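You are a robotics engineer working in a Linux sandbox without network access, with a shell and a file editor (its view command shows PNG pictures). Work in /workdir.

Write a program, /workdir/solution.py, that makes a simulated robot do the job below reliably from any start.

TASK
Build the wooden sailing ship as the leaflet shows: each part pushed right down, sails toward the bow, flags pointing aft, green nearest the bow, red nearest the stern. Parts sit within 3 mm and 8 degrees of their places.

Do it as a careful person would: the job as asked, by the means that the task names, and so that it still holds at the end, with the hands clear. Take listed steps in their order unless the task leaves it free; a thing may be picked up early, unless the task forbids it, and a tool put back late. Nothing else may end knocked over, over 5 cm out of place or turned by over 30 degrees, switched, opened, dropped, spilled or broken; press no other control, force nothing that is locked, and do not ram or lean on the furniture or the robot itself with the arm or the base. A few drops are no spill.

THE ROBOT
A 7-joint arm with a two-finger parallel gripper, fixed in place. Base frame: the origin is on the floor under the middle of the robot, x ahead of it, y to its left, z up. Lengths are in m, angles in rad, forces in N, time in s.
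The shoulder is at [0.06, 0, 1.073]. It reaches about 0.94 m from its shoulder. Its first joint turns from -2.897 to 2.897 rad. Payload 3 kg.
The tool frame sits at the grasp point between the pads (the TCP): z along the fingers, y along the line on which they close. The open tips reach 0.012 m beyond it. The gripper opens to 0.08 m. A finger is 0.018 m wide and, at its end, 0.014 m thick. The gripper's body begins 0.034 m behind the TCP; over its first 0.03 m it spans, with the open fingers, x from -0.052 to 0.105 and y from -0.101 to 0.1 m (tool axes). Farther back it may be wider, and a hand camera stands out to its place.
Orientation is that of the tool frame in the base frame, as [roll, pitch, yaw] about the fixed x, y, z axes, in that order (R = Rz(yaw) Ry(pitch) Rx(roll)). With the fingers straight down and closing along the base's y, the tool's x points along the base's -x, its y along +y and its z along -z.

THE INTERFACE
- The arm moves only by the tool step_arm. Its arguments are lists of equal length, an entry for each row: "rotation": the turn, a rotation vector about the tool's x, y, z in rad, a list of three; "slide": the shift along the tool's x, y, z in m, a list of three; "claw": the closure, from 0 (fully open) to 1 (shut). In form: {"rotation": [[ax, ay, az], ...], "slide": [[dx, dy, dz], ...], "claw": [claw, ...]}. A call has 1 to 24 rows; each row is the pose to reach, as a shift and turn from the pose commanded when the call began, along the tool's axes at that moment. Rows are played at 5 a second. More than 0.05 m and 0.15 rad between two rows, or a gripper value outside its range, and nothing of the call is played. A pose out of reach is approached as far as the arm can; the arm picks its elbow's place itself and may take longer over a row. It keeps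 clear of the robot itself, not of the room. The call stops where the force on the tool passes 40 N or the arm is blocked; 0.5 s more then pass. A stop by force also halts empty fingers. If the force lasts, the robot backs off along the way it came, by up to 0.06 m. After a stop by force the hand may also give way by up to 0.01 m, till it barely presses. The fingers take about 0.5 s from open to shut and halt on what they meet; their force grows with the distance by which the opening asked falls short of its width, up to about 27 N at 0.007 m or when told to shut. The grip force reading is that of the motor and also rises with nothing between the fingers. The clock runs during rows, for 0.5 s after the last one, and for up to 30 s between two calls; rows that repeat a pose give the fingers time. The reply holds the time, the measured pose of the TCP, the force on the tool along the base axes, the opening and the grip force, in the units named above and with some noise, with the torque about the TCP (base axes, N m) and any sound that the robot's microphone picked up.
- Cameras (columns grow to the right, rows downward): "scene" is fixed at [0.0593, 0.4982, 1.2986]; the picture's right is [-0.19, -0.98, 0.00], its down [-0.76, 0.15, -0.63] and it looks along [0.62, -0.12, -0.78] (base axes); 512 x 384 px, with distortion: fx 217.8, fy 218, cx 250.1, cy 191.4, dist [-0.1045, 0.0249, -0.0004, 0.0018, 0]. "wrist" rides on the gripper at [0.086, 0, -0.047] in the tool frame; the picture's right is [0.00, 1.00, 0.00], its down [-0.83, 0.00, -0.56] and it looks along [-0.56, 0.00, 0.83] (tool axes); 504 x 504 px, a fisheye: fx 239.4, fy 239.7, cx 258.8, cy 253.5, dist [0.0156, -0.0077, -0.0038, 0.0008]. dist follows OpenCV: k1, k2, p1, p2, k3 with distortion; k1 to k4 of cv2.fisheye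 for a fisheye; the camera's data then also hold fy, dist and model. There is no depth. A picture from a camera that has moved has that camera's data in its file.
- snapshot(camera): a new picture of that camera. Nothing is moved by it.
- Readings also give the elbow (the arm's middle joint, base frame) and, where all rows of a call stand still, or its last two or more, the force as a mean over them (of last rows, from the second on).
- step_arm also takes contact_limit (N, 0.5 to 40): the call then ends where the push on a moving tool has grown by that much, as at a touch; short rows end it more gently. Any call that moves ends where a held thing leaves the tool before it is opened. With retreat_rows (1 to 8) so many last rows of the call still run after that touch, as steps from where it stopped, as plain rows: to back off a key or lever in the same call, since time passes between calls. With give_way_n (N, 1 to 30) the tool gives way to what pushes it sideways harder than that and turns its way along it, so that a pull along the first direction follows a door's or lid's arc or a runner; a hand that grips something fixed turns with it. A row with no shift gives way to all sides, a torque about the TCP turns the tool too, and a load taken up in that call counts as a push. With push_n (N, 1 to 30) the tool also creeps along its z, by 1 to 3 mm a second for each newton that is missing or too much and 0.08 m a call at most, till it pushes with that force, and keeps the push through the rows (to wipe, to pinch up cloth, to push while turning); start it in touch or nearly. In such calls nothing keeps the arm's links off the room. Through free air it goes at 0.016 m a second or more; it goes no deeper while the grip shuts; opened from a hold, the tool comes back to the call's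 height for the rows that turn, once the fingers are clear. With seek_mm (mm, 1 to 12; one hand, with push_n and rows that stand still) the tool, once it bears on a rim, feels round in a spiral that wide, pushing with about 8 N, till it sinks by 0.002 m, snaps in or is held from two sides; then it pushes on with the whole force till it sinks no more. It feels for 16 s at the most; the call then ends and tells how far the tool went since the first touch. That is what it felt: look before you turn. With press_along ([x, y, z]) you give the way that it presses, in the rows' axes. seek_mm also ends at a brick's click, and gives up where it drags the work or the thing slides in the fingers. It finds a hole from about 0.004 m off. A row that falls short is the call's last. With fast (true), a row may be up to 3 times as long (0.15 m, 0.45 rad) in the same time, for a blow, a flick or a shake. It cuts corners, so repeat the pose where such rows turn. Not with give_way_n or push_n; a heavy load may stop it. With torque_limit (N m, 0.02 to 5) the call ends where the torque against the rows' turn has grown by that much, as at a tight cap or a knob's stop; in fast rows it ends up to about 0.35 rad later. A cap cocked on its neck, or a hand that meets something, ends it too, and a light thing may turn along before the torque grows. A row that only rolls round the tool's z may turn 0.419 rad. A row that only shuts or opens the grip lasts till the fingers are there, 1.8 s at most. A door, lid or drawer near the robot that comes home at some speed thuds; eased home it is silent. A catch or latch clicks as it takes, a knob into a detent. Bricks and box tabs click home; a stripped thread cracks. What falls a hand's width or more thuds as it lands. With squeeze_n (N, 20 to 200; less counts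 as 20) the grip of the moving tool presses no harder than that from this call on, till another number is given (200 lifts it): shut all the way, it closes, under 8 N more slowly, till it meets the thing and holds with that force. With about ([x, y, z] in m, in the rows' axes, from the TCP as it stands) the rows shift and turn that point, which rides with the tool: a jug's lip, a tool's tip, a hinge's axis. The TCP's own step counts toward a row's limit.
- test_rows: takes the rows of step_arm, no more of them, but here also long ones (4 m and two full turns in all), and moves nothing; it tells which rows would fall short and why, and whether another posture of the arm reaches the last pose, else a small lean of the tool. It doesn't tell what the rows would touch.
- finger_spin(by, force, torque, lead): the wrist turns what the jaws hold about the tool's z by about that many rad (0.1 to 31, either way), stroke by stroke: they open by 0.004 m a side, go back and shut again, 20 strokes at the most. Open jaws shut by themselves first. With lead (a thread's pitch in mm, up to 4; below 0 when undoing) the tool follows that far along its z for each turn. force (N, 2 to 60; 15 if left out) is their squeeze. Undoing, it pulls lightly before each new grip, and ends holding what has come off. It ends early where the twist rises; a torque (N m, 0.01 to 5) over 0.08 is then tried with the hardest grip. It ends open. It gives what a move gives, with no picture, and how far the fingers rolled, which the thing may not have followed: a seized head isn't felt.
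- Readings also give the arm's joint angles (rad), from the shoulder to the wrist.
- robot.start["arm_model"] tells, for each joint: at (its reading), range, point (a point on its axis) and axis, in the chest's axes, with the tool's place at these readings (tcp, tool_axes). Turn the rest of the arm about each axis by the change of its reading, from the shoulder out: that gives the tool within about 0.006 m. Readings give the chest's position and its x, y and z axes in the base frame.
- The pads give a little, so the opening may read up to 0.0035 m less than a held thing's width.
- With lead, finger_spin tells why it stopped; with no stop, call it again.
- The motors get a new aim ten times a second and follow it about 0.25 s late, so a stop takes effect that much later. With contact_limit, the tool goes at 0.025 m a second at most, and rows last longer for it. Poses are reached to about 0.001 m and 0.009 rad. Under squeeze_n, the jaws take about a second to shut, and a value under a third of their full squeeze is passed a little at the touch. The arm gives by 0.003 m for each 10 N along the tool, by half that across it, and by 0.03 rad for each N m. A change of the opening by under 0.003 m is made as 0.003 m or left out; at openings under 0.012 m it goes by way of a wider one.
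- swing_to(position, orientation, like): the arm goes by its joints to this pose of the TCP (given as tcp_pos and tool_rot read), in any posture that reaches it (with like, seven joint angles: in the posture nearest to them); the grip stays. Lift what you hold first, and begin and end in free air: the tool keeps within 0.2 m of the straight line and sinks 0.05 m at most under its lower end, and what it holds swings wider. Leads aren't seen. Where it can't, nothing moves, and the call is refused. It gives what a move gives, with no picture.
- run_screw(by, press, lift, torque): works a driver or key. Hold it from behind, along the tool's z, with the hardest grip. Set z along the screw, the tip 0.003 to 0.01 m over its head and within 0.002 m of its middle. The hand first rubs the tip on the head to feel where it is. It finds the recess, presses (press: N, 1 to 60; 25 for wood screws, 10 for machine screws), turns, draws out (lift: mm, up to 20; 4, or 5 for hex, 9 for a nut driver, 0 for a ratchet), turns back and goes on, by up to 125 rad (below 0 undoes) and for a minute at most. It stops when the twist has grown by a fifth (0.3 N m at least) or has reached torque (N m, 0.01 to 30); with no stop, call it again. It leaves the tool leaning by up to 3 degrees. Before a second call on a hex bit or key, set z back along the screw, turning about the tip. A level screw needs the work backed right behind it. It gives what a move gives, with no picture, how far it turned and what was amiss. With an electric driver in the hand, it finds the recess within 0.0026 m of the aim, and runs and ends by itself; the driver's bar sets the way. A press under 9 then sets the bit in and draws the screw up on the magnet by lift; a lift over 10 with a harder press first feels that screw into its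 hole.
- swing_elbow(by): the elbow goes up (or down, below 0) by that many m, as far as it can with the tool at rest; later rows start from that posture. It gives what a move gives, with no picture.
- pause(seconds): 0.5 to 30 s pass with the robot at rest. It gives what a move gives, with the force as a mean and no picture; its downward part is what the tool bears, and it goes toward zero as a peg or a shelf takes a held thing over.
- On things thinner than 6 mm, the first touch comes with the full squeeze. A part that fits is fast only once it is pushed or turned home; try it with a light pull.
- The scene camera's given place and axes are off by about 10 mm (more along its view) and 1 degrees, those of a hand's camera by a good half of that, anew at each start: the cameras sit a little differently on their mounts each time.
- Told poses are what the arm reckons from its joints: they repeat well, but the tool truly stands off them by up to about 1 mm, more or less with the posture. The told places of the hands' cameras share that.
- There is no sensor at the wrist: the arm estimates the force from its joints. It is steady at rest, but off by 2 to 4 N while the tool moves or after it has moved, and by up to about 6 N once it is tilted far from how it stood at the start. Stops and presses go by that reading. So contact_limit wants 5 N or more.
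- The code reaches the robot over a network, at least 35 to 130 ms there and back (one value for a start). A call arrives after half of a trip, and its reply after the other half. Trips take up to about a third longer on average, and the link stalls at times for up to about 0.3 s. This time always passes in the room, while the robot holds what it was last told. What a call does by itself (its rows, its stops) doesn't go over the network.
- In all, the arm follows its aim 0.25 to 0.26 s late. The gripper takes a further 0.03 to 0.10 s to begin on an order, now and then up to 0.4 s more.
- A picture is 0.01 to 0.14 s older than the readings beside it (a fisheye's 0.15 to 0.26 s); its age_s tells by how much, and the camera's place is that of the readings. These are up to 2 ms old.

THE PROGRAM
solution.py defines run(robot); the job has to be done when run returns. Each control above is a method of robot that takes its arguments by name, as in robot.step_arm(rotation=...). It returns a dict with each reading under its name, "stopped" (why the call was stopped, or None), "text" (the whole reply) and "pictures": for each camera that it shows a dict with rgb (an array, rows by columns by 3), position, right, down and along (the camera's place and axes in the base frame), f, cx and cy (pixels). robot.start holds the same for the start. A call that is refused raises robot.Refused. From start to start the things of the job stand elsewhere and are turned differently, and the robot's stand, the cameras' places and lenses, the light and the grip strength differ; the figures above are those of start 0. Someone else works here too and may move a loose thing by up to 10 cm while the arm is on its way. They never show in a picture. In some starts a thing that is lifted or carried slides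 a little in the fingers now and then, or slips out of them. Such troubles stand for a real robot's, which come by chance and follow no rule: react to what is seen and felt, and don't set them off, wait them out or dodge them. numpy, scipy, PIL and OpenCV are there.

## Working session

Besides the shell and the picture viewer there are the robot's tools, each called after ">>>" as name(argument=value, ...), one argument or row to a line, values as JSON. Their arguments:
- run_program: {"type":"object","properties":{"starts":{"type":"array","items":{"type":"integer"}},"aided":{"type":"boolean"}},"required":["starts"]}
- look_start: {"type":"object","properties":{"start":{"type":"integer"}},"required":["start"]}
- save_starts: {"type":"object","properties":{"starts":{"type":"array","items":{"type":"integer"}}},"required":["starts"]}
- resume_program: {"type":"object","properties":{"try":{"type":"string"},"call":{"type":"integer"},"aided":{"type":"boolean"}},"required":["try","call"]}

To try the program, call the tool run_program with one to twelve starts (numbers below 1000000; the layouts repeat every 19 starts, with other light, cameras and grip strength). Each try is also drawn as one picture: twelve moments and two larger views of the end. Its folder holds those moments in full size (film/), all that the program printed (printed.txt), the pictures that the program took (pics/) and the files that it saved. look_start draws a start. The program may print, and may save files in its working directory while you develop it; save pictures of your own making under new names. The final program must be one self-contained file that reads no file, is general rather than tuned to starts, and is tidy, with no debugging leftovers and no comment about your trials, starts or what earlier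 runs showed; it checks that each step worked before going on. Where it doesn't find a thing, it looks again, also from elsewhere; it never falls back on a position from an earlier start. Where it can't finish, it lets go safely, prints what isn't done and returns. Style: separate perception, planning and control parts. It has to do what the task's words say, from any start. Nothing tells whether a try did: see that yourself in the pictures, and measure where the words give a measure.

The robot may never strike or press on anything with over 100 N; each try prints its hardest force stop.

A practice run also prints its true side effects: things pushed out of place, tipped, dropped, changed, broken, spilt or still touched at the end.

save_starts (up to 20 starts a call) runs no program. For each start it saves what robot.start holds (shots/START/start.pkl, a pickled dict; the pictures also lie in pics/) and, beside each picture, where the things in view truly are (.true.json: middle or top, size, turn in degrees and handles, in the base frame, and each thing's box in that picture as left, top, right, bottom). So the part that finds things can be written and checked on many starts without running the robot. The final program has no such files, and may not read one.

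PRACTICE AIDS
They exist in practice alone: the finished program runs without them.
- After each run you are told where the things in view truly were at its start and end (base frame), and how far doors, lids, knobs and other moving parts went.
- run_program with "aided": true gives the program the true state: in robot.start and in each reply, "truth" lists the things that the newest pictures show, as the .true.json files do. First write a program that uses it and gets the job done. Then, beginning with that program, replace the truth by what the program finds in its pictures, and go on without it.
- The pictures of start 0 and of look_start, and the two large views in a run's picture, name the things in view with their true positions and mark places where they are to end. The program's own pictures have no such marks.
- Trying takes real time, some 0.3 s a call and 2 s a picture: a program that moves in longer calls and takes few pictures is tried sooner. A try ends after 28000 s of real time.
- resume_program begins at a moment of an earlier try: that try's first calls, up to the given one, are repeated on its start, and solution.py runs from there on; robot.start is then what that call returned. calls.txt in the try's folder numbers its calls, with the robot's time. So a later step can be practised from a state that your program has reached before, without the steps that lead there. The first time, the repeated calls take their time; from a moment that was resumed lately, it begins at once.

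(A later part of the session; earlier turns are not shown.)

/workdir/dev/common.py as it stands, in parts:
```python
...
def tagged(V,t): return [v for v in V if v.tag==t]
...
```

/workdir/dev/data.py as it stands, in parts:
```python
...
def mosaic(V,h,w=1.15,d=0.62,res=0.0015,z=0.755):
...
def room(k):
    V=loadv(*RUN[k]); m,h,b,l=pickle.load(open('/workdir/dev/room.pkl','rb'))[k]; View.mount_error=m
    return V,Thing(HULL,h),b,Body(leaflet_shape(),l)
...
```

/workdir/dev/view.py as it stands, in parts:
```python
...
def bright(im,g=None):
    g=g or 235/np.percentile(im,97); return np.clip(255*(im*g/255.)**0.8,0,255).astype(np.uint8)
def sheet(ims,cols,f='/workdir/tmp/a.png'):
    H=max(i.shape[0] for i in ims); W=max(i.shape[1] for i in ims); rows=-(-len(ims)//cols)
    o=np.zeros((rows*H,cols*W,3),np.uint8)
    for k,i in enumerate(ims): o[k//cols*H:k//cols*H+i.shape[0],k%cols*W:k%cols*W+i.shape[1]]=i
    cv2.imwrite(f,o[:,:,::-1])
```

```bash
cd /workdir && cat src/e2_room.py src/f_kin.py; ls dev; cat dev/common.py dev/data.py dev/t_find.py dev/both.sh
```

```text
# =============================================================================
# Perception: the bench, the hull, the leaflet and the clutter
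# =============================================================================

def climb(score, starts, spread, rng, rounds=10):
    """The best row of parameters that a random search finds near the best of the starts, and its score."""
    def scores(rows):
        return np.concatenate([score(rows[k:k + 200]) for k in range(0, len(rows), 200)])

    rows = np.array(starts, float)
    for shrink in np.geomspace(1, 0.1, rounds):
        best = rows[np.argsort(-scores(rows))[:8]]
        rows = np.r_[best, np.repeat(best, 24, 0) + rng.normal(size=(24 * len(best), len(spread))) * spread * shrink]
    values = scores(rows)
    return rows[values.argmax()], values.max()


def standing_poses(rows):
    """Poses on the bench, from rows of x, y and heading."""
    poses = np.tile(np.eye(4), (len(rows), 1, 1))
    poses[:, :3, :3] = turn(np.outer(rows[:, 2], EZ))
    poses[:, :2, 3], poses[:, 2, 3] = rows[:, :2], BENCH_Z
    return poses


def spread_over(poses, points):
    """The points at each of the poses."""
    return (points @ poses[:, :3, :3].transpose(0, 2, 1) + poses[:, None, :3, 3]).astype(np.float32)


def find_bench(views, rng):
    """A frame on the bench's front edge, with x along the edge and y across the bench."""
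    strip = np.array([(x, y, 0) for y in (-0.016, -0.004, 0.004, 0.016) for x in np.linspace(-0.45, 0.45, 30)])

    def frames(rows):
        return standing_poses(np.c_[rows[:, 1] * np.cos(rows[:, 0]), rows[:, 1] * np.sin(rows[:, 0]), rows[:, 0] - np.pi / 2])

    def score(rows):
        points = spread_over(frames(rows), strip)
        paleness = sum(view.materials[..., BENCH][view.index(points)] * view.mask[view.index(points)] / 255 for view in views)
        return paleness[:, 60:].mean(1) - paleness[:, :60].mean(1)

    starts = itertools.product(np.arange(-90, 135, 2) * DEG, np.arange(0.2, 0.7, 0.015))
    return frames(climb(score, list(starts), (DEG, 0.005), rng)[0][None])[0]


def deck_score(views, rows):
    """How plainly the views show the deck, for rows of the hull's x, y and heading and of a shift of the camera."""
    rail = np.array(mirrored(RAIL, DECK)) * MM
    rail = np.linspace(rail, np.roll(rail, -1, 0), 2, endpoint=False).reshape(-1, 3)
    outward = unit(rail * (0.1, 1, 0))
    inside = np.r_[rail - 0.006 * outward, rail - 0.02 * outward]
    points = spread_over(standing_poses(rows), np.r_[inside, rail + 0.006 * outward, rail + 0.02 * outward])
    total = seen = 0
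    for view in views:
        at = view.index(points - (rows[:, None, 3:] @ view.camera[:3, :3].T).astype(np.float32))
        total = total + view.materials[..., PINE][at] * view.mask[at] / 255
        seen = seen + view.mask[at]
    pine = total / (seen + 0.3)
    return pine[:, :len(inside)].mean(1) - pine[:, len(inside):].mean(1)


def find_hull(views, bench, rng):
    """The hull's rough pose, or None."""
    places = apply(bench, [(x, y, 0) for x in np.arange(-0.45, 0.45, 0.03) for y in np.arange(0.08, 0.55, 0.02)])
    starts = [(x, y, angle, 0, 0, 0) for x, y, _ in places for angle in np.arange(0, 360, 15) * DEG]
    row, score = climb(lambda rows: deck_score(views, rows), starts, (0.02, 0.02, 0.1, 0, 0, 0), rng)
    return Thing(HULL, standing_poses(row[None])[0]) if score > 0.3 else None


def calibrate_on(hull, views, rng):
    """Brings hull and camera roughly into agreement by the deck's colour, then finely by the edges."""
    x, y, angle = *hull.pose[:2, 3], heading(hull.pose[:3, 0])
    row, _ = max((climb(lambda rows: deck_score(views, rows), [(x, y, angle + flip, 0, 0, 0)],
                        (0.012, 0.012, 0.04, 0.005, 0.005, 0.008), rng, 14) for flip in (0, np.pi)), key=lambda r: r[1])
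    hull.pose, View.mount_error = standing_poses(row[None])[0], View.mount_error @ pose(None, row[3:])
    return calibrate(hull, views)


def find_leaflet(views, bench, hull, rng):
    """The leaflet, as the leaning plane behind the hull on which the views agree about the print; or None."""
    along, across, _ = apply(inverse(bench), hull.pose[:3, 3])
    views = sorted(views, key=lambda view: np.linalg.norm(view.eye - apply(bench, (along, across + 0.2, 0.08))))[:12]
    clear = [view.mask & ~view.covered_by([hull]) for view in views]
    prints = [cv2.GaussianBlur(np.log(v.smooth[..., 2] + 6), (0, 0), 1.5) for v in views]
    prints = [np.clip(image - cv2.blur(image, (21, 21)), -0.15, 0.15) * seen for image, seen in zip(prints, clear)]
    slope = np.array([0, np.cos(61.5 * DEG), np.sin(61.5 * DEG)])

    def frames(rows):
        return standing_poses(np.c_[apply(bench, np.c_[np.full(len(rows), along), rows])[:, :2], rows[:, 1] + heading(bench[:3, 0])])

    def agreement(rows, columns, heights):
        points = spread_over(frames(rows), (columns[:, None, None] * EX + heights[:, None] * slope).reshape(-1, 3))
        places = [view.index(points) for view in views]
        ink = np.array([image[at] for image, at in zip(prints, places)])
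        count = sum(seen[at].astype(np.float32) for seen, at in zip(clear, places))
        shared = (ink.sum(0) ** 2 - np.sum(ink ** 2, 0)) / (count * (count - 1) + 2)
        return shared.reshape(len(rows), len(columns), -1).mean(2) / 0.15 ** 2

    starts = itertools.product(across + np.arange(0.06, 0.35, 0.006), np.arange(-15, 16, 3) * DEG)
    columns, heights = np.linspace(-0.15, 0.15, 36), np.linspace(0.02, 0.17, 16)
    row, score = climb(lambda rows: agreement(rows, columns, heights).mean(1), list(starts), (0.003, DEG), rng, 4)
    if score < 0.05:
        return None
    columns = np.arange(-0.45, 0.45, 0.003)
    printed = ndimage.uniform_filter1d(agreement(row[None], columns, np.linspace(0.01, 0.19, 60))[0], 5)
    printed = np.clip(printed / score - 0.3, -0.1, 0.3)
    middle = columns[np.convolve(printed, np.sqrt(np.hanning(142)).clip(0, 0.5), "same").argmax()]
    return Body(leaflet_shape(), frames(row[None])[0] @ pose(None, middle * EX))
class Kinematics:
    """Forward and inverse kinematics of the arm, for many poses at once."""

    def __init__(self, start):
        model = start["arm_model"]
        chest = pose(np.array(start["chest axes"]).T, start["chest position"])
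        self.zero = np.array(model["at"])
        self.low, self.high = np.array(model["range"]).T
        self.points = apply(chest, model["point"])
        self.axes = unit(np.array(model["axis"]) @ chest[:3, :3].T)
        axes = Rotation.from_matrix(np.array(model["tool_axes"]).T).as_matrix()
        self.tool = chest @ pose(axes, model["tcp"])
        self.shoulder = self.points[0]

    def forward(self, joints):
        """Tool poses, and the points and axes of the joints, for rows of joint angles."""
        count = len(joints)
        R, t = np.tile(np.eye(3), (count, 1, 1)), np.zeros((count, 3))
        points, axes = np.empty((count, 7, 3)), np.empty((count, 7, 3))
        for j in range(7):
            points[:, j], axes[:, j] = R @ self.points[j] + t, R @ self.axes[j]
            K = np.cross(np.eye(3), self.axes[j])
            angle = (joints[:, j] - self.zero[j])[:, None, None]
            R = R @ (np.eye(3) + np.sin(angle) * K + (1 - np.cos(angle)) * (K @ K))
            t = points[:, j] - R @ self.points[j]
        tools = np.tile(np.eye(4), (count, 1, 1))
        tools[:, :3, :3], tools[:, :3, 3] = R @ self.tool[:3, :3], R @ self.tool[:3, 3] + t
        return tools, points, axes

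    def natural(self, targets):
        """A rough elbow-up posture for each target."""
        wrist = targets[:, :3, 3] - 0.2 * targets[:, :3, 2] - self.shoulder
        azimuth = np.arctan2(wrist[:, 1], wrist[:, 0])
        joints = np.tile([0.0, 0.3, 0.0, 1.8, 0.0, 1.2, 0.0], (len(targets), 1))
        R = targets[:, :3, :3]
        yaw = np.arctan2(-R[:, 1, 0] - R[:, 0, 1], R[:, 1, 1] - R[:, 0, 0])
        middle = (self.low[6] + self.high[6]) / 2
        joints[:, 0] = azimuth
        joints[:, 6] = (azimuth - yaw - middle + np.pi) % (2 * np.pi) - np.pi + middle
        return joints

    def solve(self, targets, seeds=None, margin=0.1, steps=45):
        """Joint angles for the targets, and whether each is reached with that margin to the joints' ends."""
        targets = np.asarray(targets)
        rest = self.natural(targets)
        low, high = self.low + margin, self.high - margin
        low[3] = max(low[3], 0.55 + margin)
        q = np.clip(rest if seeds is None else np.broadcast_to(seeds, rest.shape), low, high)
        for step in range(steps + 1):
            tools, points, axes = self.forward(q)
            spin = turn_vector(targets[:, :3, :3] @ tools[:, :3, :3].transpose(0, 2, 1))
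            error = np.concatenate([targets[:, :3, 3] - tools[:, :3, 3], 0.3 * spin], 1)
            if step == steps:
                break
            J = np.concatenate([np.cross(axes, tools[:, None, :3, 3] - points), 0.3 * axes], 2).transpose(0, 2, 1)
            wish = np.zeros_like(q)
            if step < steps - 10:
                wish[:, 2] = -0.2 * q[:, 2]
                wish += np.maximum(low + 0.3 - q, 0) * 0.4 - np.maximum(q - high + 0.3, 0) * 0.4
            free = np.ones_like(q)
            for _ in range(2):
                Jf = J * free[:, None]
                rhs = error - (Jf @ wish[..., None])[..., 0]
                gain = np.linalg.solve(Jf @ Jf.transpose(0, 2, 1) + 3e-4 * np.eye(6), rhs[..., None])
                move = (Jf.transpose(0, 2, 1) @ gain)[..., 0] + wish * free
                free = free * ~(((q <= low) & (move < 0)) | ((q >= high) & (move > 0)))
            move *= np.minimum(1, 0.4 / (np.abs(move).max(1, keepdims=True) + 1e-9))
            q = np.clip(q + move, low, high)
        return q, np.linalg.norm(error, axis=1) < 1.5 * MM


base.py
both.sh
cal.pkl
common.py
data.py
e1.py
e2.py
e3.py
e4.py
e5.py
m2.py
m_hull.py
m_parts.py
room.pkl
sets.pkl
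show_found.py
t.py
t_find.py
t_kin.py
view.py
import pickle,glob,sys,time,json
sys.path.insert(0,'/workdir/dev')
for f in ['a_geom','b_shape','b2_parts','b3_kinds','c_cam','d_fit','e_find','e2_room']: exec(open(f'/workdir/src/{f}.py').read())
import view as vw
CAM=pose(Rotation.from_matrix(np.array([[0,1,0],[-0.8275,0,-0.5615],[-0.5615,0,0.8275]]).T).as_matrix(),(0.086,0,-0.047))
def loadv(run,start):
    d=pickle.load(open(f'/workdir/runs/{run:03d}_start{start}/views.pkl','rb')); out=[]
    for x in d['views']:
        v=View(x['pic'],x['tool'],x['opening']); v.tag=x['tag']; v.truth=x.get('truth'); v.joints=x['joints']; out.append(v)
    return out
def loadp(run):
    out=[]
    for p in vw.pics(run)[1:]:
        v=View(p,None,0.08); v.tool=v.told@inverse(CAM); out.append(v)
    return out
def truths(V):
    seen={}
    for v in V:
        for t in v.truth or []: seen[(t['name'],tuple(t['centre']))]=t
    return list(seen.values())
def ortho(v,T,w,h,res):
    a,b=np.meshgrid((np.arange(int(w/res))+.5)*res-w/2,h/2-(np.arange(int(h/res))+.5)*res)
    uv=v.project(apply(T,np.stack([a,b,0*a],-1))).astype(np.float32)
    return cv2.remap(v.rgb,uv,None,cv2.INTER_CUBIC)
def crop(v,c,size,n,pts=(),up=EZ):
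    """pinhole crop looking at c; pts: list of (points,color)"""
    e=v.camera[:3,3]; a=unit(c-e); r=unit(np.cross(a,up if abs(a@up)<0.995 else v.camera[:3,1])); u=np.cross(r,a)
    im=vw.bright(ortho(v,pose(np.array([r,u,-a]).T,c),size,size,size/n*0.9999)).copy(); D=np.linalg.norm(c-e)
    for P,col in pts:
        Q=P-e; k=D/(Q@a)*n/size
        for x,y in zip(Q@r*k+n/2-.5,-(Q@u)*k+n/2-.5):
            if abs(x)<1e4 and abs(y)<1e4: cv2.circle(im,(int(x*16),int(y*16)),12,col,-1,cv2.LINE_AA,4)
    return im
def overlay(v,bodies,c,size,n,col=(0,0,255)):
    return crop(v,c,size,n,[(apply(b.pose,visible_edges(v,b,bodies)[0]),col) for b in bodies])
def shape_fit(make,par,free,items,reaches=(4,3,2,2,1.5),mount=False,spread=None,lam=1.0):
    """items: list of [pose, views, others]; refines par[free] and poses"""
    for reach in reaches:
        sh=make(par); D=[]
        for k in free:
            p2=dict(par); p2[k]+=1e-3; s2=make(p2)
            D.append((s2.edge_points-sh.edge_points)/1e-3 if s2.edge_points.shape==sh.edge_points.shape else 0*sh.edge_points)
        D=np.array(D).reshape(len(free),-1,3) if free else np.zeros((0,len(sh.edge_points),3)); tree=cKDTree(sh.edge_points); n=len(free)+6*len(items)+6
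        sp=spread if spread is not None else [.01]*3+[.2]*3
        A=np.diag([lam]*len(free)+list(1/np.square(sp))*len(items)+([1e4]*3+[1e3]*3 if mount else [1e16]*6)); b=np.zeros(n); st=[0,0,0]
        bodies=[Body(sh,it[0]) for it in items]
        for i,(B,it) in enumerate(zip(bodies,items)):
            for v in it[1]:
                m=EdgeMatch(v,B,it[2],reach)
                if not len(m.points): continue
                w,g,o,wt=m.terms(reach*0.6); idx=tree.query(m.points)[1]
                J=np.zeros((len(w),n)); J[:,:len(free)]=np.einsum('knc,nc->nk',D[:,idx],g@B.pose[:3,:3])
                J[:,len(free)+6*i:len(free)+6*i+6]=twist_jacobian(w,g,B.middle); cam=v.camera
                J[:,-6:]=-twist_jacobian(apply(inverse(cam),w),g@cam[:3,:3],0)
                A+=(J.T*wt)@J; b+=(J.T*wt)@o; st[0]+=(wt*o*o).sum(); st[1]+=wt.sum(); st[2]+=m.weight.sum()
        x=np.linalg.solve(A,b)
        for k,d in zip(free,x): par[k]+=d
        for i,(B,it) in enumerate(zip(bodies,items)): it[0]=nudged(B.pose,x[len(free)+6*i:len(free)+6*i+6],B.middle)
        View.mount_error=View.mount_error@pose(turn(x[-3:]),x[-6:-3])
    sd=np.sqrt(np.diag(np.linalg.inv(A)))
    print('rms %.2f support %.2f'%(np.sqrt(st[0]/st[1]),st[1]/st[2]),' '.join('%s=%.2f(%.2f)'%(k,par[k],s) for k,s in zip(free,sd)))
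def show(T): return str((T[:3,3]*1e3).round(2))+' '+str((Rotation.from_matrix(T[:3,:3]).as_euler('xyz')/DEG).round(2))
def tagged(V,t): return [v for v in V if v.tag==t]
def grid(im,T0,res,step=0.01,w=None):
    h,w=im.shape[:2]; im=im.copy()
    for k in range(-60,61):
        x=int(w/2+(k*step-T0[0])/res); y=int(h/2-(k*step-T0[1])/res)
        if 0<=x<w: cv2.line(im,(x,0),(x,h),(0,0,255) if k else (255,0,0),1); cv2.putText(im,str(int(round(k*step*1000))),(x+2,10),0,0.35,(0,0,0))
        if 0<=y<h: cv2.line(im,(0,y),(w,y),(0,0,255) if k else (255,0,0),1); cv2.putText(im,str(int(round(k*step*1000))),(2,y-2),0,0.35,(0,0,0))
    return im
def og(v,T,c,w,h,res,step=0.01):
    im=vw.bright(ortho(v,T@pose(None,(*c,0)),w,h,res)); return cv2.addWeighted(im,0.75,grid(im,c,res,step),0.25,0)
def upright(x,y,yaw,z=0.74): return pose(turn(EZ*yaw*DEG),(x,y,z))
XZ=pose(np.array([EX,EZ,-EY]).T); YZ=pose(np.array([EY,EZ,EX]).T)
from common import *
import os
RUN={3:(8,3),9:(8,9)}
for s in (19,20,21,23,24,25,26,27,29): RUN[s%19]=(11,s)
for s in range(30,38): RUN[s%19]=(12,s)
HULLS=HULL.shape
def hull_truth(V):
    h=[t for t in truths(V) if t['name']=='ship hull'][0]
    return upright(*h['centre'][:2],h['yaw'])@pose(None,(-0.024,0,0))
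def layout(k):
    V=loadv(*RUN[k]); f='/workdir/dev/sets.pkl'
    D=pickle.load(open(f,'rb')) if os.path.exists(f) else {}
    if k not in D:
        View.mount_error=np.eye(4); h=Body(HULLS,hull_truth(V)); s=calibrate(h,tagged(V,'calib'))
        D[k]=(View.mount_error,h.pose,s); pickle.dump(D,open(f,'wb'))
    View.mount_error=D[k][0]
    return V,Body(HULLS,D[k][1]),D[k][2]
def mosaic(V,h,w=1.15,d=0.62,res=0.0015,z=0.755):
    c=h.pose[:3,3]; ang=np.round(heading(c)/DEG/45)*45*DEG; n=level(ang); t=np.cross(n,EZ)
    a,b=np.meshgrid(np.arange(-w/2,w/2,res),np.arange(0.22,0.22-d,-res))
    P=(c*[1,1,0]+z*EZ+a[...,None]*t+b[...,None]*n).reshape(-1,3)
    best=np.full(len(P),9.); out=np.zeros((len(P),3),np.uint8)
    for v in V:
        dist=np.linalg.norm((P-v.camera[:3,3])[:,:2],axis=1); i=np.flatnonzero((dist<best)&(dist<0.4)); i=i[v.shows(P[i])]
        out[i]=sample(v.rgb,v.project(P[i])); best[i]=dist[i]
    return out.reshape(*a.shape,3)
SH={'ship cabin':cabin_shape(),'lifeboat':boat_shape(),'ship helm':helm_shape(),'model cannon':cannon_shape(),'short mast':mast_shape(112),'long mast':mast_shape(132),
 'topmast':topmast_shape(),'large sail':sail_shape(63.8,55,61.8,38.2),'small sail':sail_shape(47.8,40.3,45.4,29.3),'red flag':flag_shape(RED),'green flag':flag_shape(GREEN),'yellow flag':flag_shape(YELLOW)}
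def true_bodies(V):
    out=[]
    for t in truths(V):
        if t['name'] in SH:
            sh=SH[t['name']]; tilt={43:-43,51:-51,90:90,180:180,0:0}.get(t['tilt'])
            if tilt is None: continue
            R=turn(EZ*t['yaw']*DEG)@turn(EY*tilt*DEG)
            b=Body(sh,pose(R,np.array(t['centre'])-R@sh.middle)); b.name=t['name']; b.tilt=t['tilt']
            if all(np.linalg.norm(b.middle-o.middle)>0.005 for o in out): out.append(b)
    return out
def nearest(V,p,n):
    V=[v for v in V if v.shows(p[None])[0]]
    return sorted(V,key=lambda v:np.linalg.norm(v.camera[:3,3]-p))[:n]
def bench_corner(h):
    c=h.pose[:3,3]; ang=np.round(heading(c)/DEG/45)*45*DEG
    return pose(turn(EZ*(ang-np.pi/2)),c*[1,1,0]+0.74*EZ)@pose(None,(-0.65,-0.4,0))
EDGE={}
def edge_of(k):
    r,s=RUN[k]; w=open(f'/workdir/runs/{r:03d}_start{s}/printed.txt').read().split()
    if 'edge' in w: i=w.index('edge'); return float(w[i+1])*DEG,float(w[i+2])
def corner_of(k,h):
    ang,off=edge_of(k); R=turn(EZ*(ang-np.pi/2)); s0=(h.pose[:3,3]@R)[0]
    return pose(R,R@(s0-0.62,off-0.02,0.74))
def label(T,t):
    m=t.middle; x=min(T,key=lambda x:np.linalg.norm(m-x['centre'])); d=np.linalg.norm(m-x['centre'])
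    return (x['name']+':%.0f'%(d*1e3)) if d<0.02 else '%.2f,%.2f'%tuple(m[:2])
def room(k):
    V=loadv(*RUN[k]); m,h,b,l=pickle.load(open('/workdir/dev/room.pkl','rb'))[k]; View.mount_error=m
    return V,Thing(HULL,h),b,Body(leaflet_shape(),l)
KN={x.name:x for x in RACKS+PARTS}
def volume_of(k,V,h,b,L,fresh=False):
    f=f'/workdir/tmp/vol_{k}.npz'; x=apply(inverse(b),h.pose[:3,3])[0]; c=b@pose(None,(x-0.62,-0.03,0)); S=tagged(V,'survey')+tagged(V,'calib')
    if os.path.exists(f) and not fresh:
        vol=Volume.__new__(Volume); d=np.load(f); vol.evidence=d['e']; vol.frame=d['f']; vol.unframe=np.linalg.inv(vol.frame); vol.counts=np.array(vol.evidence.shape[1:])
    else:
        vol=Volume(c,(1.24,0.62,0.15),S,[h]); vol.erase(h); vol.erase(L); np.savez_compressed(f,e=vol.evidence,f=vol.frame)
    return vol
def found(k): return [Thing(KN[n],p) for n,p,m in pickle.load(open(f'/workdir/tmp/found_{k}.pkl','rb'))]
import sys; sys.path.insert(0,'/workdir/dev')
from data import *
for k in eval(sys.argv[1]):
    V,h,b,L=room(k); S=tagged(V,'survey')+tagged(V,'calib'); T=truths(V); t=time.time()
    vol=volume_of(k,V,h,b,L); t1=time.time()-t
    rng=np.random.default_rng(int(sys.argv[2]) if len(sys.argv)>2 else 0); LOG=[]
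    F=find_things(vol,{x:x.count for x in RACKS+PARTS},S,[h],rng,lambda l,t,a:LOG.append((l,t,a)))
    miss=[x.name for x in RACKS+PARTS if sum(f.kind is x for f in F)<x.count]
    bad=[x['name'] for x in T if x['name']!='ship hull' and not any(np.linalg.norm(f.middle-x['centre'])<0.005 and f.kind.name in x['name'] for f in F)]
    late=['%s:%s %.2f/%.2f'%(l,t.kind.name,t.merit,max([f.merit for f in F if f.kind is t.kind and np.linalg.norm(f.middle-t.middle)<0.01]+[0])) for l,t,a in LOG if a and l<0.52]
    false=max([(round(float(t.merit),2),t.kind.name) for l,t,a in LOG if all(overlap(t,f)<0.12 for f in F)]+[(0,'')])
    print(k,'t %.0f %.0f'%(t1,time.time()-t),'MISS',miss,'BAD',bad,'late',late,'false',false,'min %.2f'%min(f.merit for f in F),flush=True)
    pickle.dump([(f.kind.name,f.pose,f.merit) for f in F],open(f'/workdir/tmp/found_{k}.pkl','wb'))
#!/bin/bash
export OMP_NUM_THREADS=1 OPENBLAS_NUM_THREADS=1 MALLOC_TRIM_THRESHOLD_=1000000000 MALLOC_MMAP_THRESHOLD_=1000000000
s=$1; shift
python $s "range(0,19,2)" "$@" > /workdir/tmp/o1 2>&1 & python $s "range(1,19,2)" "$@" > /workdir/tmp/o2 2>&1; wait; cat /workdir/tmp/o1 /workdir/tmp/o2
```

```bash
cd /workdir && cat dev/e2.py dev/e3.py dev/e5.py dev/show_found.py dev/view.py
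```

```text
class Arm:
    def __init__(self, robot):
        self.robot, self.kin = robot, Kinematics(robot.start)
        self.note(robot.start); self.aim=self.tool; self.claw=0.0; self.views=[]
    def note(self,r):
        self.reply=r
        self.tool=pose(Rotation.from_euler('xyz',r['tool_rot']).as_matrix(),r['tcp_pos'])
        self.joints=np.array(r['joint angles']); self.opening=r['gripper_width']; self.force=np.array(r['force'])
        if 'truth' in r: self.truth=r['truth']
        return r
    def play(self,poses,**kw):
        for k in range(0,len(poses),24):
            rel=[inverse(self.aim)@T for T in poses[k:k+24]]
            r=self.note(self.robot.step_arm(rotation=[turn_vector(T[:3,:3]).tolist() for T in rel],slide=[T[:3,3].tolist() for T in rel],claw=[self.claw]*len(rel),**kw))
            self.aim=poses[k:k+24][-1]
            d,a=gap(self.aim,self.tool)
            if r['stopped'] or (d>0.006 or a>0.04):
                print('SHORT',round(d,4),round(a,3),r['stopped'],self.joints)
                if r['stopped'] or k+24>=len(poses): self.aim=self.tool; return False
        return True
    def line(self,T,step=0.045,hold=0,**kw):
        d,a=gap(self.aim,T); n=int(max(d/step,a/0.14))+1
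        return self.play([between(self.aim,T,(k+1)/n) for k in range(n)]+[T]*hold,**kw)
    def go(self,T,hold=2,zmin=0):
        q,ok=self.kin.solve([T])
        if not ok[0]: print('no ik'); return False
        s=np.linspace(0,1,80)[:,None]
        P=self.kin.forward(self.joints+(q[0]-self.joints)*s)[0]
        for i in range(80):
            P[i,2,3]=max(P[i,2,3],min(self.aim[2,3],T[2,3]))
        P[-1]=T; rows=[]; last=self.aim
        for i in range(1,80):
            if i==79: rows.append(T); break
            d,a=gap(last,P[i+1])
            if d>0.047 or a>0.142: rows.append(P[i]); last=P[i]
        return self.play(rows+[T]*hold)
    def look(self,tag=None):
        r=self.robot.snapshot(camera='wrist'); self.truth=r.get('truth')
        self.views.append(dict(pic=r['pictures']['wrist'],tool=self.tool,opening=self.opening,tag=tag,joints=self.joints,truth=r.get('truth')))
        return View(r['pictures']['wrist'],self.tool,self.opening)
    def save(self):
        import pickle
        pickle.dump(dict(views=self.views,start={k:v for k,v in self.robot.start.items()}),open('views.pkl','wb'))
CAM=pose(Rotation.from_matrix(np.array([[0,1,0],[-0.8275,0,-0.5615],[-0.5615,0,0.8275]]).T).as_matrix(),(0.086,0,-0.047))
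def tool_at(cam,yaw,tilt):
    R=turn(EZ*yaw)@turn(-EY*tilt)@TOOL_DOWN
    return pose(R,np.array(cam)-R@CAM[:3,3])
def aimed(t,yaw,elev,d):
    al=level(yaw)*np.cos(elev)-EZ*np.sin(elev)
    return tool_at(np.array(t)-al*d,yaw,55.84*DEG-elev)
def find_edge(views):
    res=0.01; xs=np.arange(-0.5,1.1,res); ys=np.arange(-0.7,1.1,res)
    G=np.stack(list(np.meshgrid(xs,ys,indexing='ij'))+[np.full((len(xs),len(ys)),0.74)],-1)
    best=None
    ang=np.arange(-60,121,1.0)*DEG; off=np.arange(0.2,0.7,0.005); al=np.linspace(-.45,.45,46)
    n=np.stack([np.cos(ang),np.sin(ang),0*ang],-1); t=np.cross(EZ,n)
    P=n[:,None,None]*off[None,:,None,None]+t[:,None,None]*al[None,None,:,None]+0.74*EZ
    S=0
    for v in views:
        g=v.rgb.min(2).astype(np.float32); g=np.minimum(g/np.percentile(g,90),0.6)
        b=sample(g,v.project(P)).mean(-1)
        S=S+b[:,4:]-b[:,:-4]
    i,j=np.unravel_index(S.argmax(),S.shape)
    return ang[i],off[j+2]
def run(robot):
    a=Arm(robot); V=[]
    az=heading(a.tool[:3,3]); azs=[0,40,80] if az<40*DEG else [80,40,0]
    for z in azs:
        a.go(tool_at(level(z*DEG)*0.42+EZ*1.13,z*DEG,-12*DEG)); V.append(a.look('over'))
    ang,off=find_edge(V); print('edge',ang/DEG,off)
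    n=level(ang); t=np.cross(EZ,n)
    hull=[x for v in a.views for x in (v['truth'] or []) if x['name']=='ship hull'][0]
    hc=np.array(hull['centre']); s0=hc@t; print('hull',s0,hc@n-off)
    side=1 if a.tool[:3,3]@t>s0 else -1
    for depth,z,tilt in [(-0.04,0.97,0),(0.11,1.02,-10),(0.26,1.02,-10)]:
        for s in np.linspace(0.48,-0.48,7)*side:
            c=n*(off+depth)+t*(s+s0); r=c-[0.06,0,0]; c=c-unit(r)*max(0,np.linalg.norm(r)-0.68)
            yaw=ang+np.clip(heading(c)-ang,-0.5,0.5)*0.5
            if a.go(tool_at(c+EZ*z,yaw,tilt*DEG)): a.look('survey')
        side=-side
    ax=level(hull['yaw']*DEG)
    for k,(yaw,el,s) in enumerate([(-90,65,-0.05),(-45,75,0),(0,56,-0.05),(0,80,0.02),(45,75,-0.1),(90,65,-0.03),(135,60,-0.03),(180,55,-0.03)]):
        if a.go(aimed(hc+ax*s+EZ*0.025,ang+yaw*DEG,el*DEG,0.19)): a.look('calib')
    a.save()
def upright(x,y,yaw,z=0.74): return pose(turn(EZ*yaw*DEG),(x,y,z))
def show(T): return str((T[:3,3]*1e3).round(1))+str((turn_vector(T[:3,:3])/DEG).round(1))
def run(robot):
    np.set_printoptions(suppress=True)
    a=Arm(robot); a.mounts=[]
    hull=Body(hull_shape(),upright(0.6476,0.1789,-90.15)); C=[]
    for yaw,el,s in [(-90,65,-0.03),(0,56,-0.03),(0,80,0.05),(90,65,-0.05),(180,55,0)]:
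        a.go(aimed(apply(hull.pose,[s,0,0.07]),yaw*DEG,el*DEG,0.19)); C.append(a.look('calib'))
    print(calibrate(hull,C),show(View.mount_error))
    M=CAM@pose(); M[:3,3]=np.mean([(inverse(v.tool)@v.told)[:3,3] for v in C],0)
    def look(tag):
        v=a.look(tag); v.tool=v.told@inverse(M); v.hand=fingers_at(v.tool,v.opening)+[Body(PALM_FRONT,v.tool)]; return v
    def P(x,y,yaw,z=0.74,off=(0,0,0)): return upright(x,y,yaw,z)@pose(None,np.array(off)*MM)
    def S(x,y,z,yaw=0): return pose(turn(EZ*yaw*DEG),np.array([x,y,z])*MM)
    jobs=[('cabin',cabin_shape(),P(.465,.342,171),S(-154,0,70),(0,0,22),0,58,8),
      ('boat',boat_shape(),P(.569,.372,81),S(-48,0,70),(0,0,13),0,22,8),
      ('helm',helm_shape(),P(.438,.036,-22),S(-142,0,100),(0,0,13),90,16,8),
      ('cannon',cannon_shape(),P(.541,.16,44,off=(0,5,0)),S(52,-24,70),(0,0,13),90,16,8),
      ('mast',mast_shape(112),P(.629,.492,-90,.747),S(100,0,56),(0,0,99),0,8,14),
      ('sail',sail_shape(63.8,55,61.8,38.2),P(.504,.4346,-90,.7989),S(100,0,142),(-5,0,6),0,18,26),
      ('topmast',topmast_shape(),P(.562,.227,-132),S(100,0,154),(0,0,75),0,8,14),
      ('ssail',sail_shape(47.8,40.3,45.4,29.3),P(.509,-.14,-93,.7889,(-3.5,0,0)),S(100,0,216),(-5,0,6),0,18,25),
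      ('flag',flag_shape(RED),P(.463,.123,145,off=(9.8,0,0)),S(100,0,228),(0,0,13),0,15,13)]
    placed=[]; SAFE=1.03
    for name,shape,T0,seat,g,gy,w,depth in jobs:
        b=Body(shape,T0); best=None
        for flip in (0,180):
            G=pose(turn(EZ*(gy+flip)*DEG)@TOOL_DOWN,np.array(g)*MM)
            q,ok=a.kin.solve([T0@G,hull.pose@seat@G]); c=np.abs(q[:,6]+0.8).max()+10*(~ok).sum()
            if best is None or c<best[0]: best=c,G
        G=best[1]; W=T0@G; a.claw=0
        vs=[]
        for dyaw in (35,-35):
            a.go(pose(turn(EZ*dyaw*DEG)@W[:3,:3],[*W[:2,3],max(W[2,3]+0.06,0.9)]) ,0); vs.append(look(name))
        a.line(shifted(W,EZ*0.06),hold=1); vs.append(look(name))
        flat=[.005,.005,.0005,.005,.005,.2]
        s=fit(b,vs,reaches=(8,5,3,2),spread=flat); W=b.pose@G
        a.claw=1-min(80,w+16)/80; a.line(shifted(W,EZ*0.02)); a.line(W,step=0.01,hold=1); v=look(name); s2=fit(b,vs+[v],reaches=(2,2),spread=flat)
        H0=inverse(v.tool)@b.pose
        a.claw=1; a.play([a.aim]*4); f0=a.force; o=a.opening
        a.line(shifted(a.aim,EZ*0.03),step=0.01); a.line(pose(a.aim[:3,:3],[*a.aim[:2,3],SAFE]),hold=1)
        v=look(name+'_held'); h=Body(shape,v.tool@H0); s3=fit(h,[v],spread=[.001,.001,.001,.02,.02,.02],axes=v.tool[:3,:3]); H=inverse(v.tool)@h.pose
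        print(name,'fit %.2f %.2f %.2f'%(s,s2,s3),'open',o,a.opening,a.reply['gripper_force'],f0,'planned',show(H0@G),'held',show(H@G))
        goal=hull.pose@seat@inverse(H)
        a.go(pose(goal[:3,:3],[*goal[:2,3],SAFE]),0); a.line(shifted(goal,EZ*(depth+35)*MM),hold=1); v1=look(name+'_place')
        a.line(shifted(goal,EZ*(depth+4)*MM),step=0.02,hold=2); v=look(name+'_place')
        h.pose=v.tool@H; s3=fit(h,[v],spread=[.001,.001,.001,.02,.02,.02],axes=v.tool[:3,:3]); H2=inverse(v.tool)@h.pose
        old=hull.pose; s=fit(hull,[v],placed+[h],spread=[.003,.003,.001,.003,.003,.02])
        print('   hull %.2f'%s,show(inverse(old)@hull.pose),'held %.2f'%s3,show(H2@G))
        goal=hull.pose@seat@inverse(H2); off=v.tool@inverse(a.tool)
        want=shifted(goal,EZ*(depth+4)*MM)
        for k in range(2):
            cur=off@a.tool; a.play([want@inverse(cur)@a.aim]*2)
        def rep(tag): print('   ',tag,show(inverse(hull.pose@seat)@off@a.tool@H2),a.force,a.reply['stopped'],a.reply['text'].split('\n')[0] if 'sound' not in a.reply['text'] else [l for l in a.reply['text'].split('\n') if 'sound' in l])
        rep('above')
        a.line(shifted(a.aim,-EZ*(depth+5)*MM),step=0.004,contact_limit=8); rep('8N')
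        a.line(shifted(a.aim,-EZ*8*MM),step=0.002,contact_limit=12); rep('+12N')
        a.play([a.aim]*6,push_n=25); rep('push')
        if name=='cabin': print(a.reply['text'])
        a.aim=a.tool; a.claw=1-min(80,w+10)/80; a.play([a.aim]*3); a.line(shifted(a.aim,EZ*0.05),step=0.02,hold=1); v=look(name+'_done')
        fit(hull,[v],placed,spread=[.003,.003,.001,.003,.003,.02]); b.pose=hull.pose@seat; s=fit(b,[v],placed,spread=[.001,.001,.003,.02,.02,.05]); print('    done %.2f'%s,show(inverse(hull.pose@seat)@b.pose),show(hull.pose))
        placed.append(b); a.line(pose(a.aim[:3,:3],[*a.aim[:2,3],SAFE]))
    a.save()
import sys; sys.path.insert(0,'/workdir/dev')
from data import *
ims=[]
for k,(x,y),size in eval(sys.argv[1]):
    V,h,b,L=room(k); F=found(k); S=tagged(V,'survey')+tagged(V,'calib'); c=np.array([x,y,0.76])
    print(k,[(n,round(float(m),2),show(p)) for n,p,m in pickle.load(open(f'/workdir/tmp/found_{k}.pkl','rb')) if np.linalg.norm(p[:3,3]-c)<size*0.6 and 'sail' in n])
    vs=nearest_views(S,c,5); ims+=[overlay(v,F,c,size,400) for v in (vs[0],vs[2])]
vw.sheet(ims,4)
import numpy as np, cv2, json, glob
def load(f):
    d=json.load(open(f[:-4]+'.json')); d={k:(np.array(v) if isinstance(v,list) else v) for k,v in d.items()}
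    d['rgb']=cv2.imread(f)[:,:,::-1].copy(); return d
def pics(run,cam='wrist'):
    g=glob.glob(f'/workdir/runs/{run:03d}_*')[0]
    return [load(f) for f in sorted(glob.glob(f'{g}/pics/*_{cam}.png'),key=lambda s:int(s.split('/')[-1].split('_')[0]))]
def proj(c,P):
    Q=(np.asarray(P,float)-c['position'])@np.array([c['right'],c['down'],c['along']]).T
    k=c['dist']
    if c['model']=='fisheye':
        r=np.hypot(Q[...,0],Q[...,1])+1e-12; t=np.arctan2(r,Q[...,2]); t2=t*t
        s=t*(1+t2*(k[0]+t2*(k[1]+t2*(k[2]+t2*k[3]))))/r
        x,y=Q[...,0]*s,Q[...,1]*s
    else:
        x0,y0=Q[...,0]/Q[...,2],Q[...,1]/Q[...,2]; r2=x0*x0+y0*y0; s=1+r2*(k[0]+r2*(k[1]+r2*k[4]))
        x=x0*s+2*k[2]*x0*y0+k[3]*(r2+2*x0*x0); y=y0*s+k[2]*(r2+2*y0*y0)+2*k[3]*x0*y0
    return np.stack([c['f']*x+c['cx'],c['fy']*y+c['cy']],-1)
def plane(c,o,u,v,w,h,res):
    a,b=np.meshgrid((np.arange(int(w/res))+.5)*res-w/2,(np.arange(int(h/res))+.5)*res-h/2)
    uv=proj(c,np.asarray(o)+a[...,None]*np.asarray(u)+b[...,None]*np.asarray(v)).astype(np.float32)
    return cv2.remap(c['rgb'],uv[...,0],uv[...,1],cv2.INTER_CUBIC)
def facing(c,t,w,h,n,up=(0,0,1)):
    a=np.asarray(t)-c['position']; a/=np.linalg.norm(a); r=np.cross(a,up); r/=np.linalg.norm(r)
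    return plane(c,t,r,np.cross(a,r),w,h,w/n)
def bright(im,g=None):
    g=g or 235/np.percentile(im,97); return np.clip(255*(im*g/255.)**0.8,0,255).astype(np.uint8)
def sheet(ims,cols,f='/workdir/tmp/a.png'):
    H=max(i.shape[0] for i in ims); W=max(i.shape[1] for i in ims); rows=-(-len(ims)//cols)
    o=np.zeros((rows*H,cols*W,3),np.uint8)
    for k,i in enumerate(ims): o[k//cols*H:k//cols*H+i.shape[0],k%cols*W:k%cols*W+i.shape[1]]=i
    cv2.imwrite(f,o[:,:,::-1])
```

```bash
cd /workdir && cat > tmp/m.py <<'E'
import sys; sys.path.insert(0,'/workdir/dev')
from data import *
ims=[]
for k in (0,2,6,8):
    V,h,b,L=room(k); S=tagged(V,'survey')
    ims.append(vw.bright(mosaic(S,h,w=1.3,d=0.66,res=0.0017)))
vw.sheet(ims,2)
E
OMP_NUM_THREADS=1 python tmp/m.py
```

```text
(no output)
```

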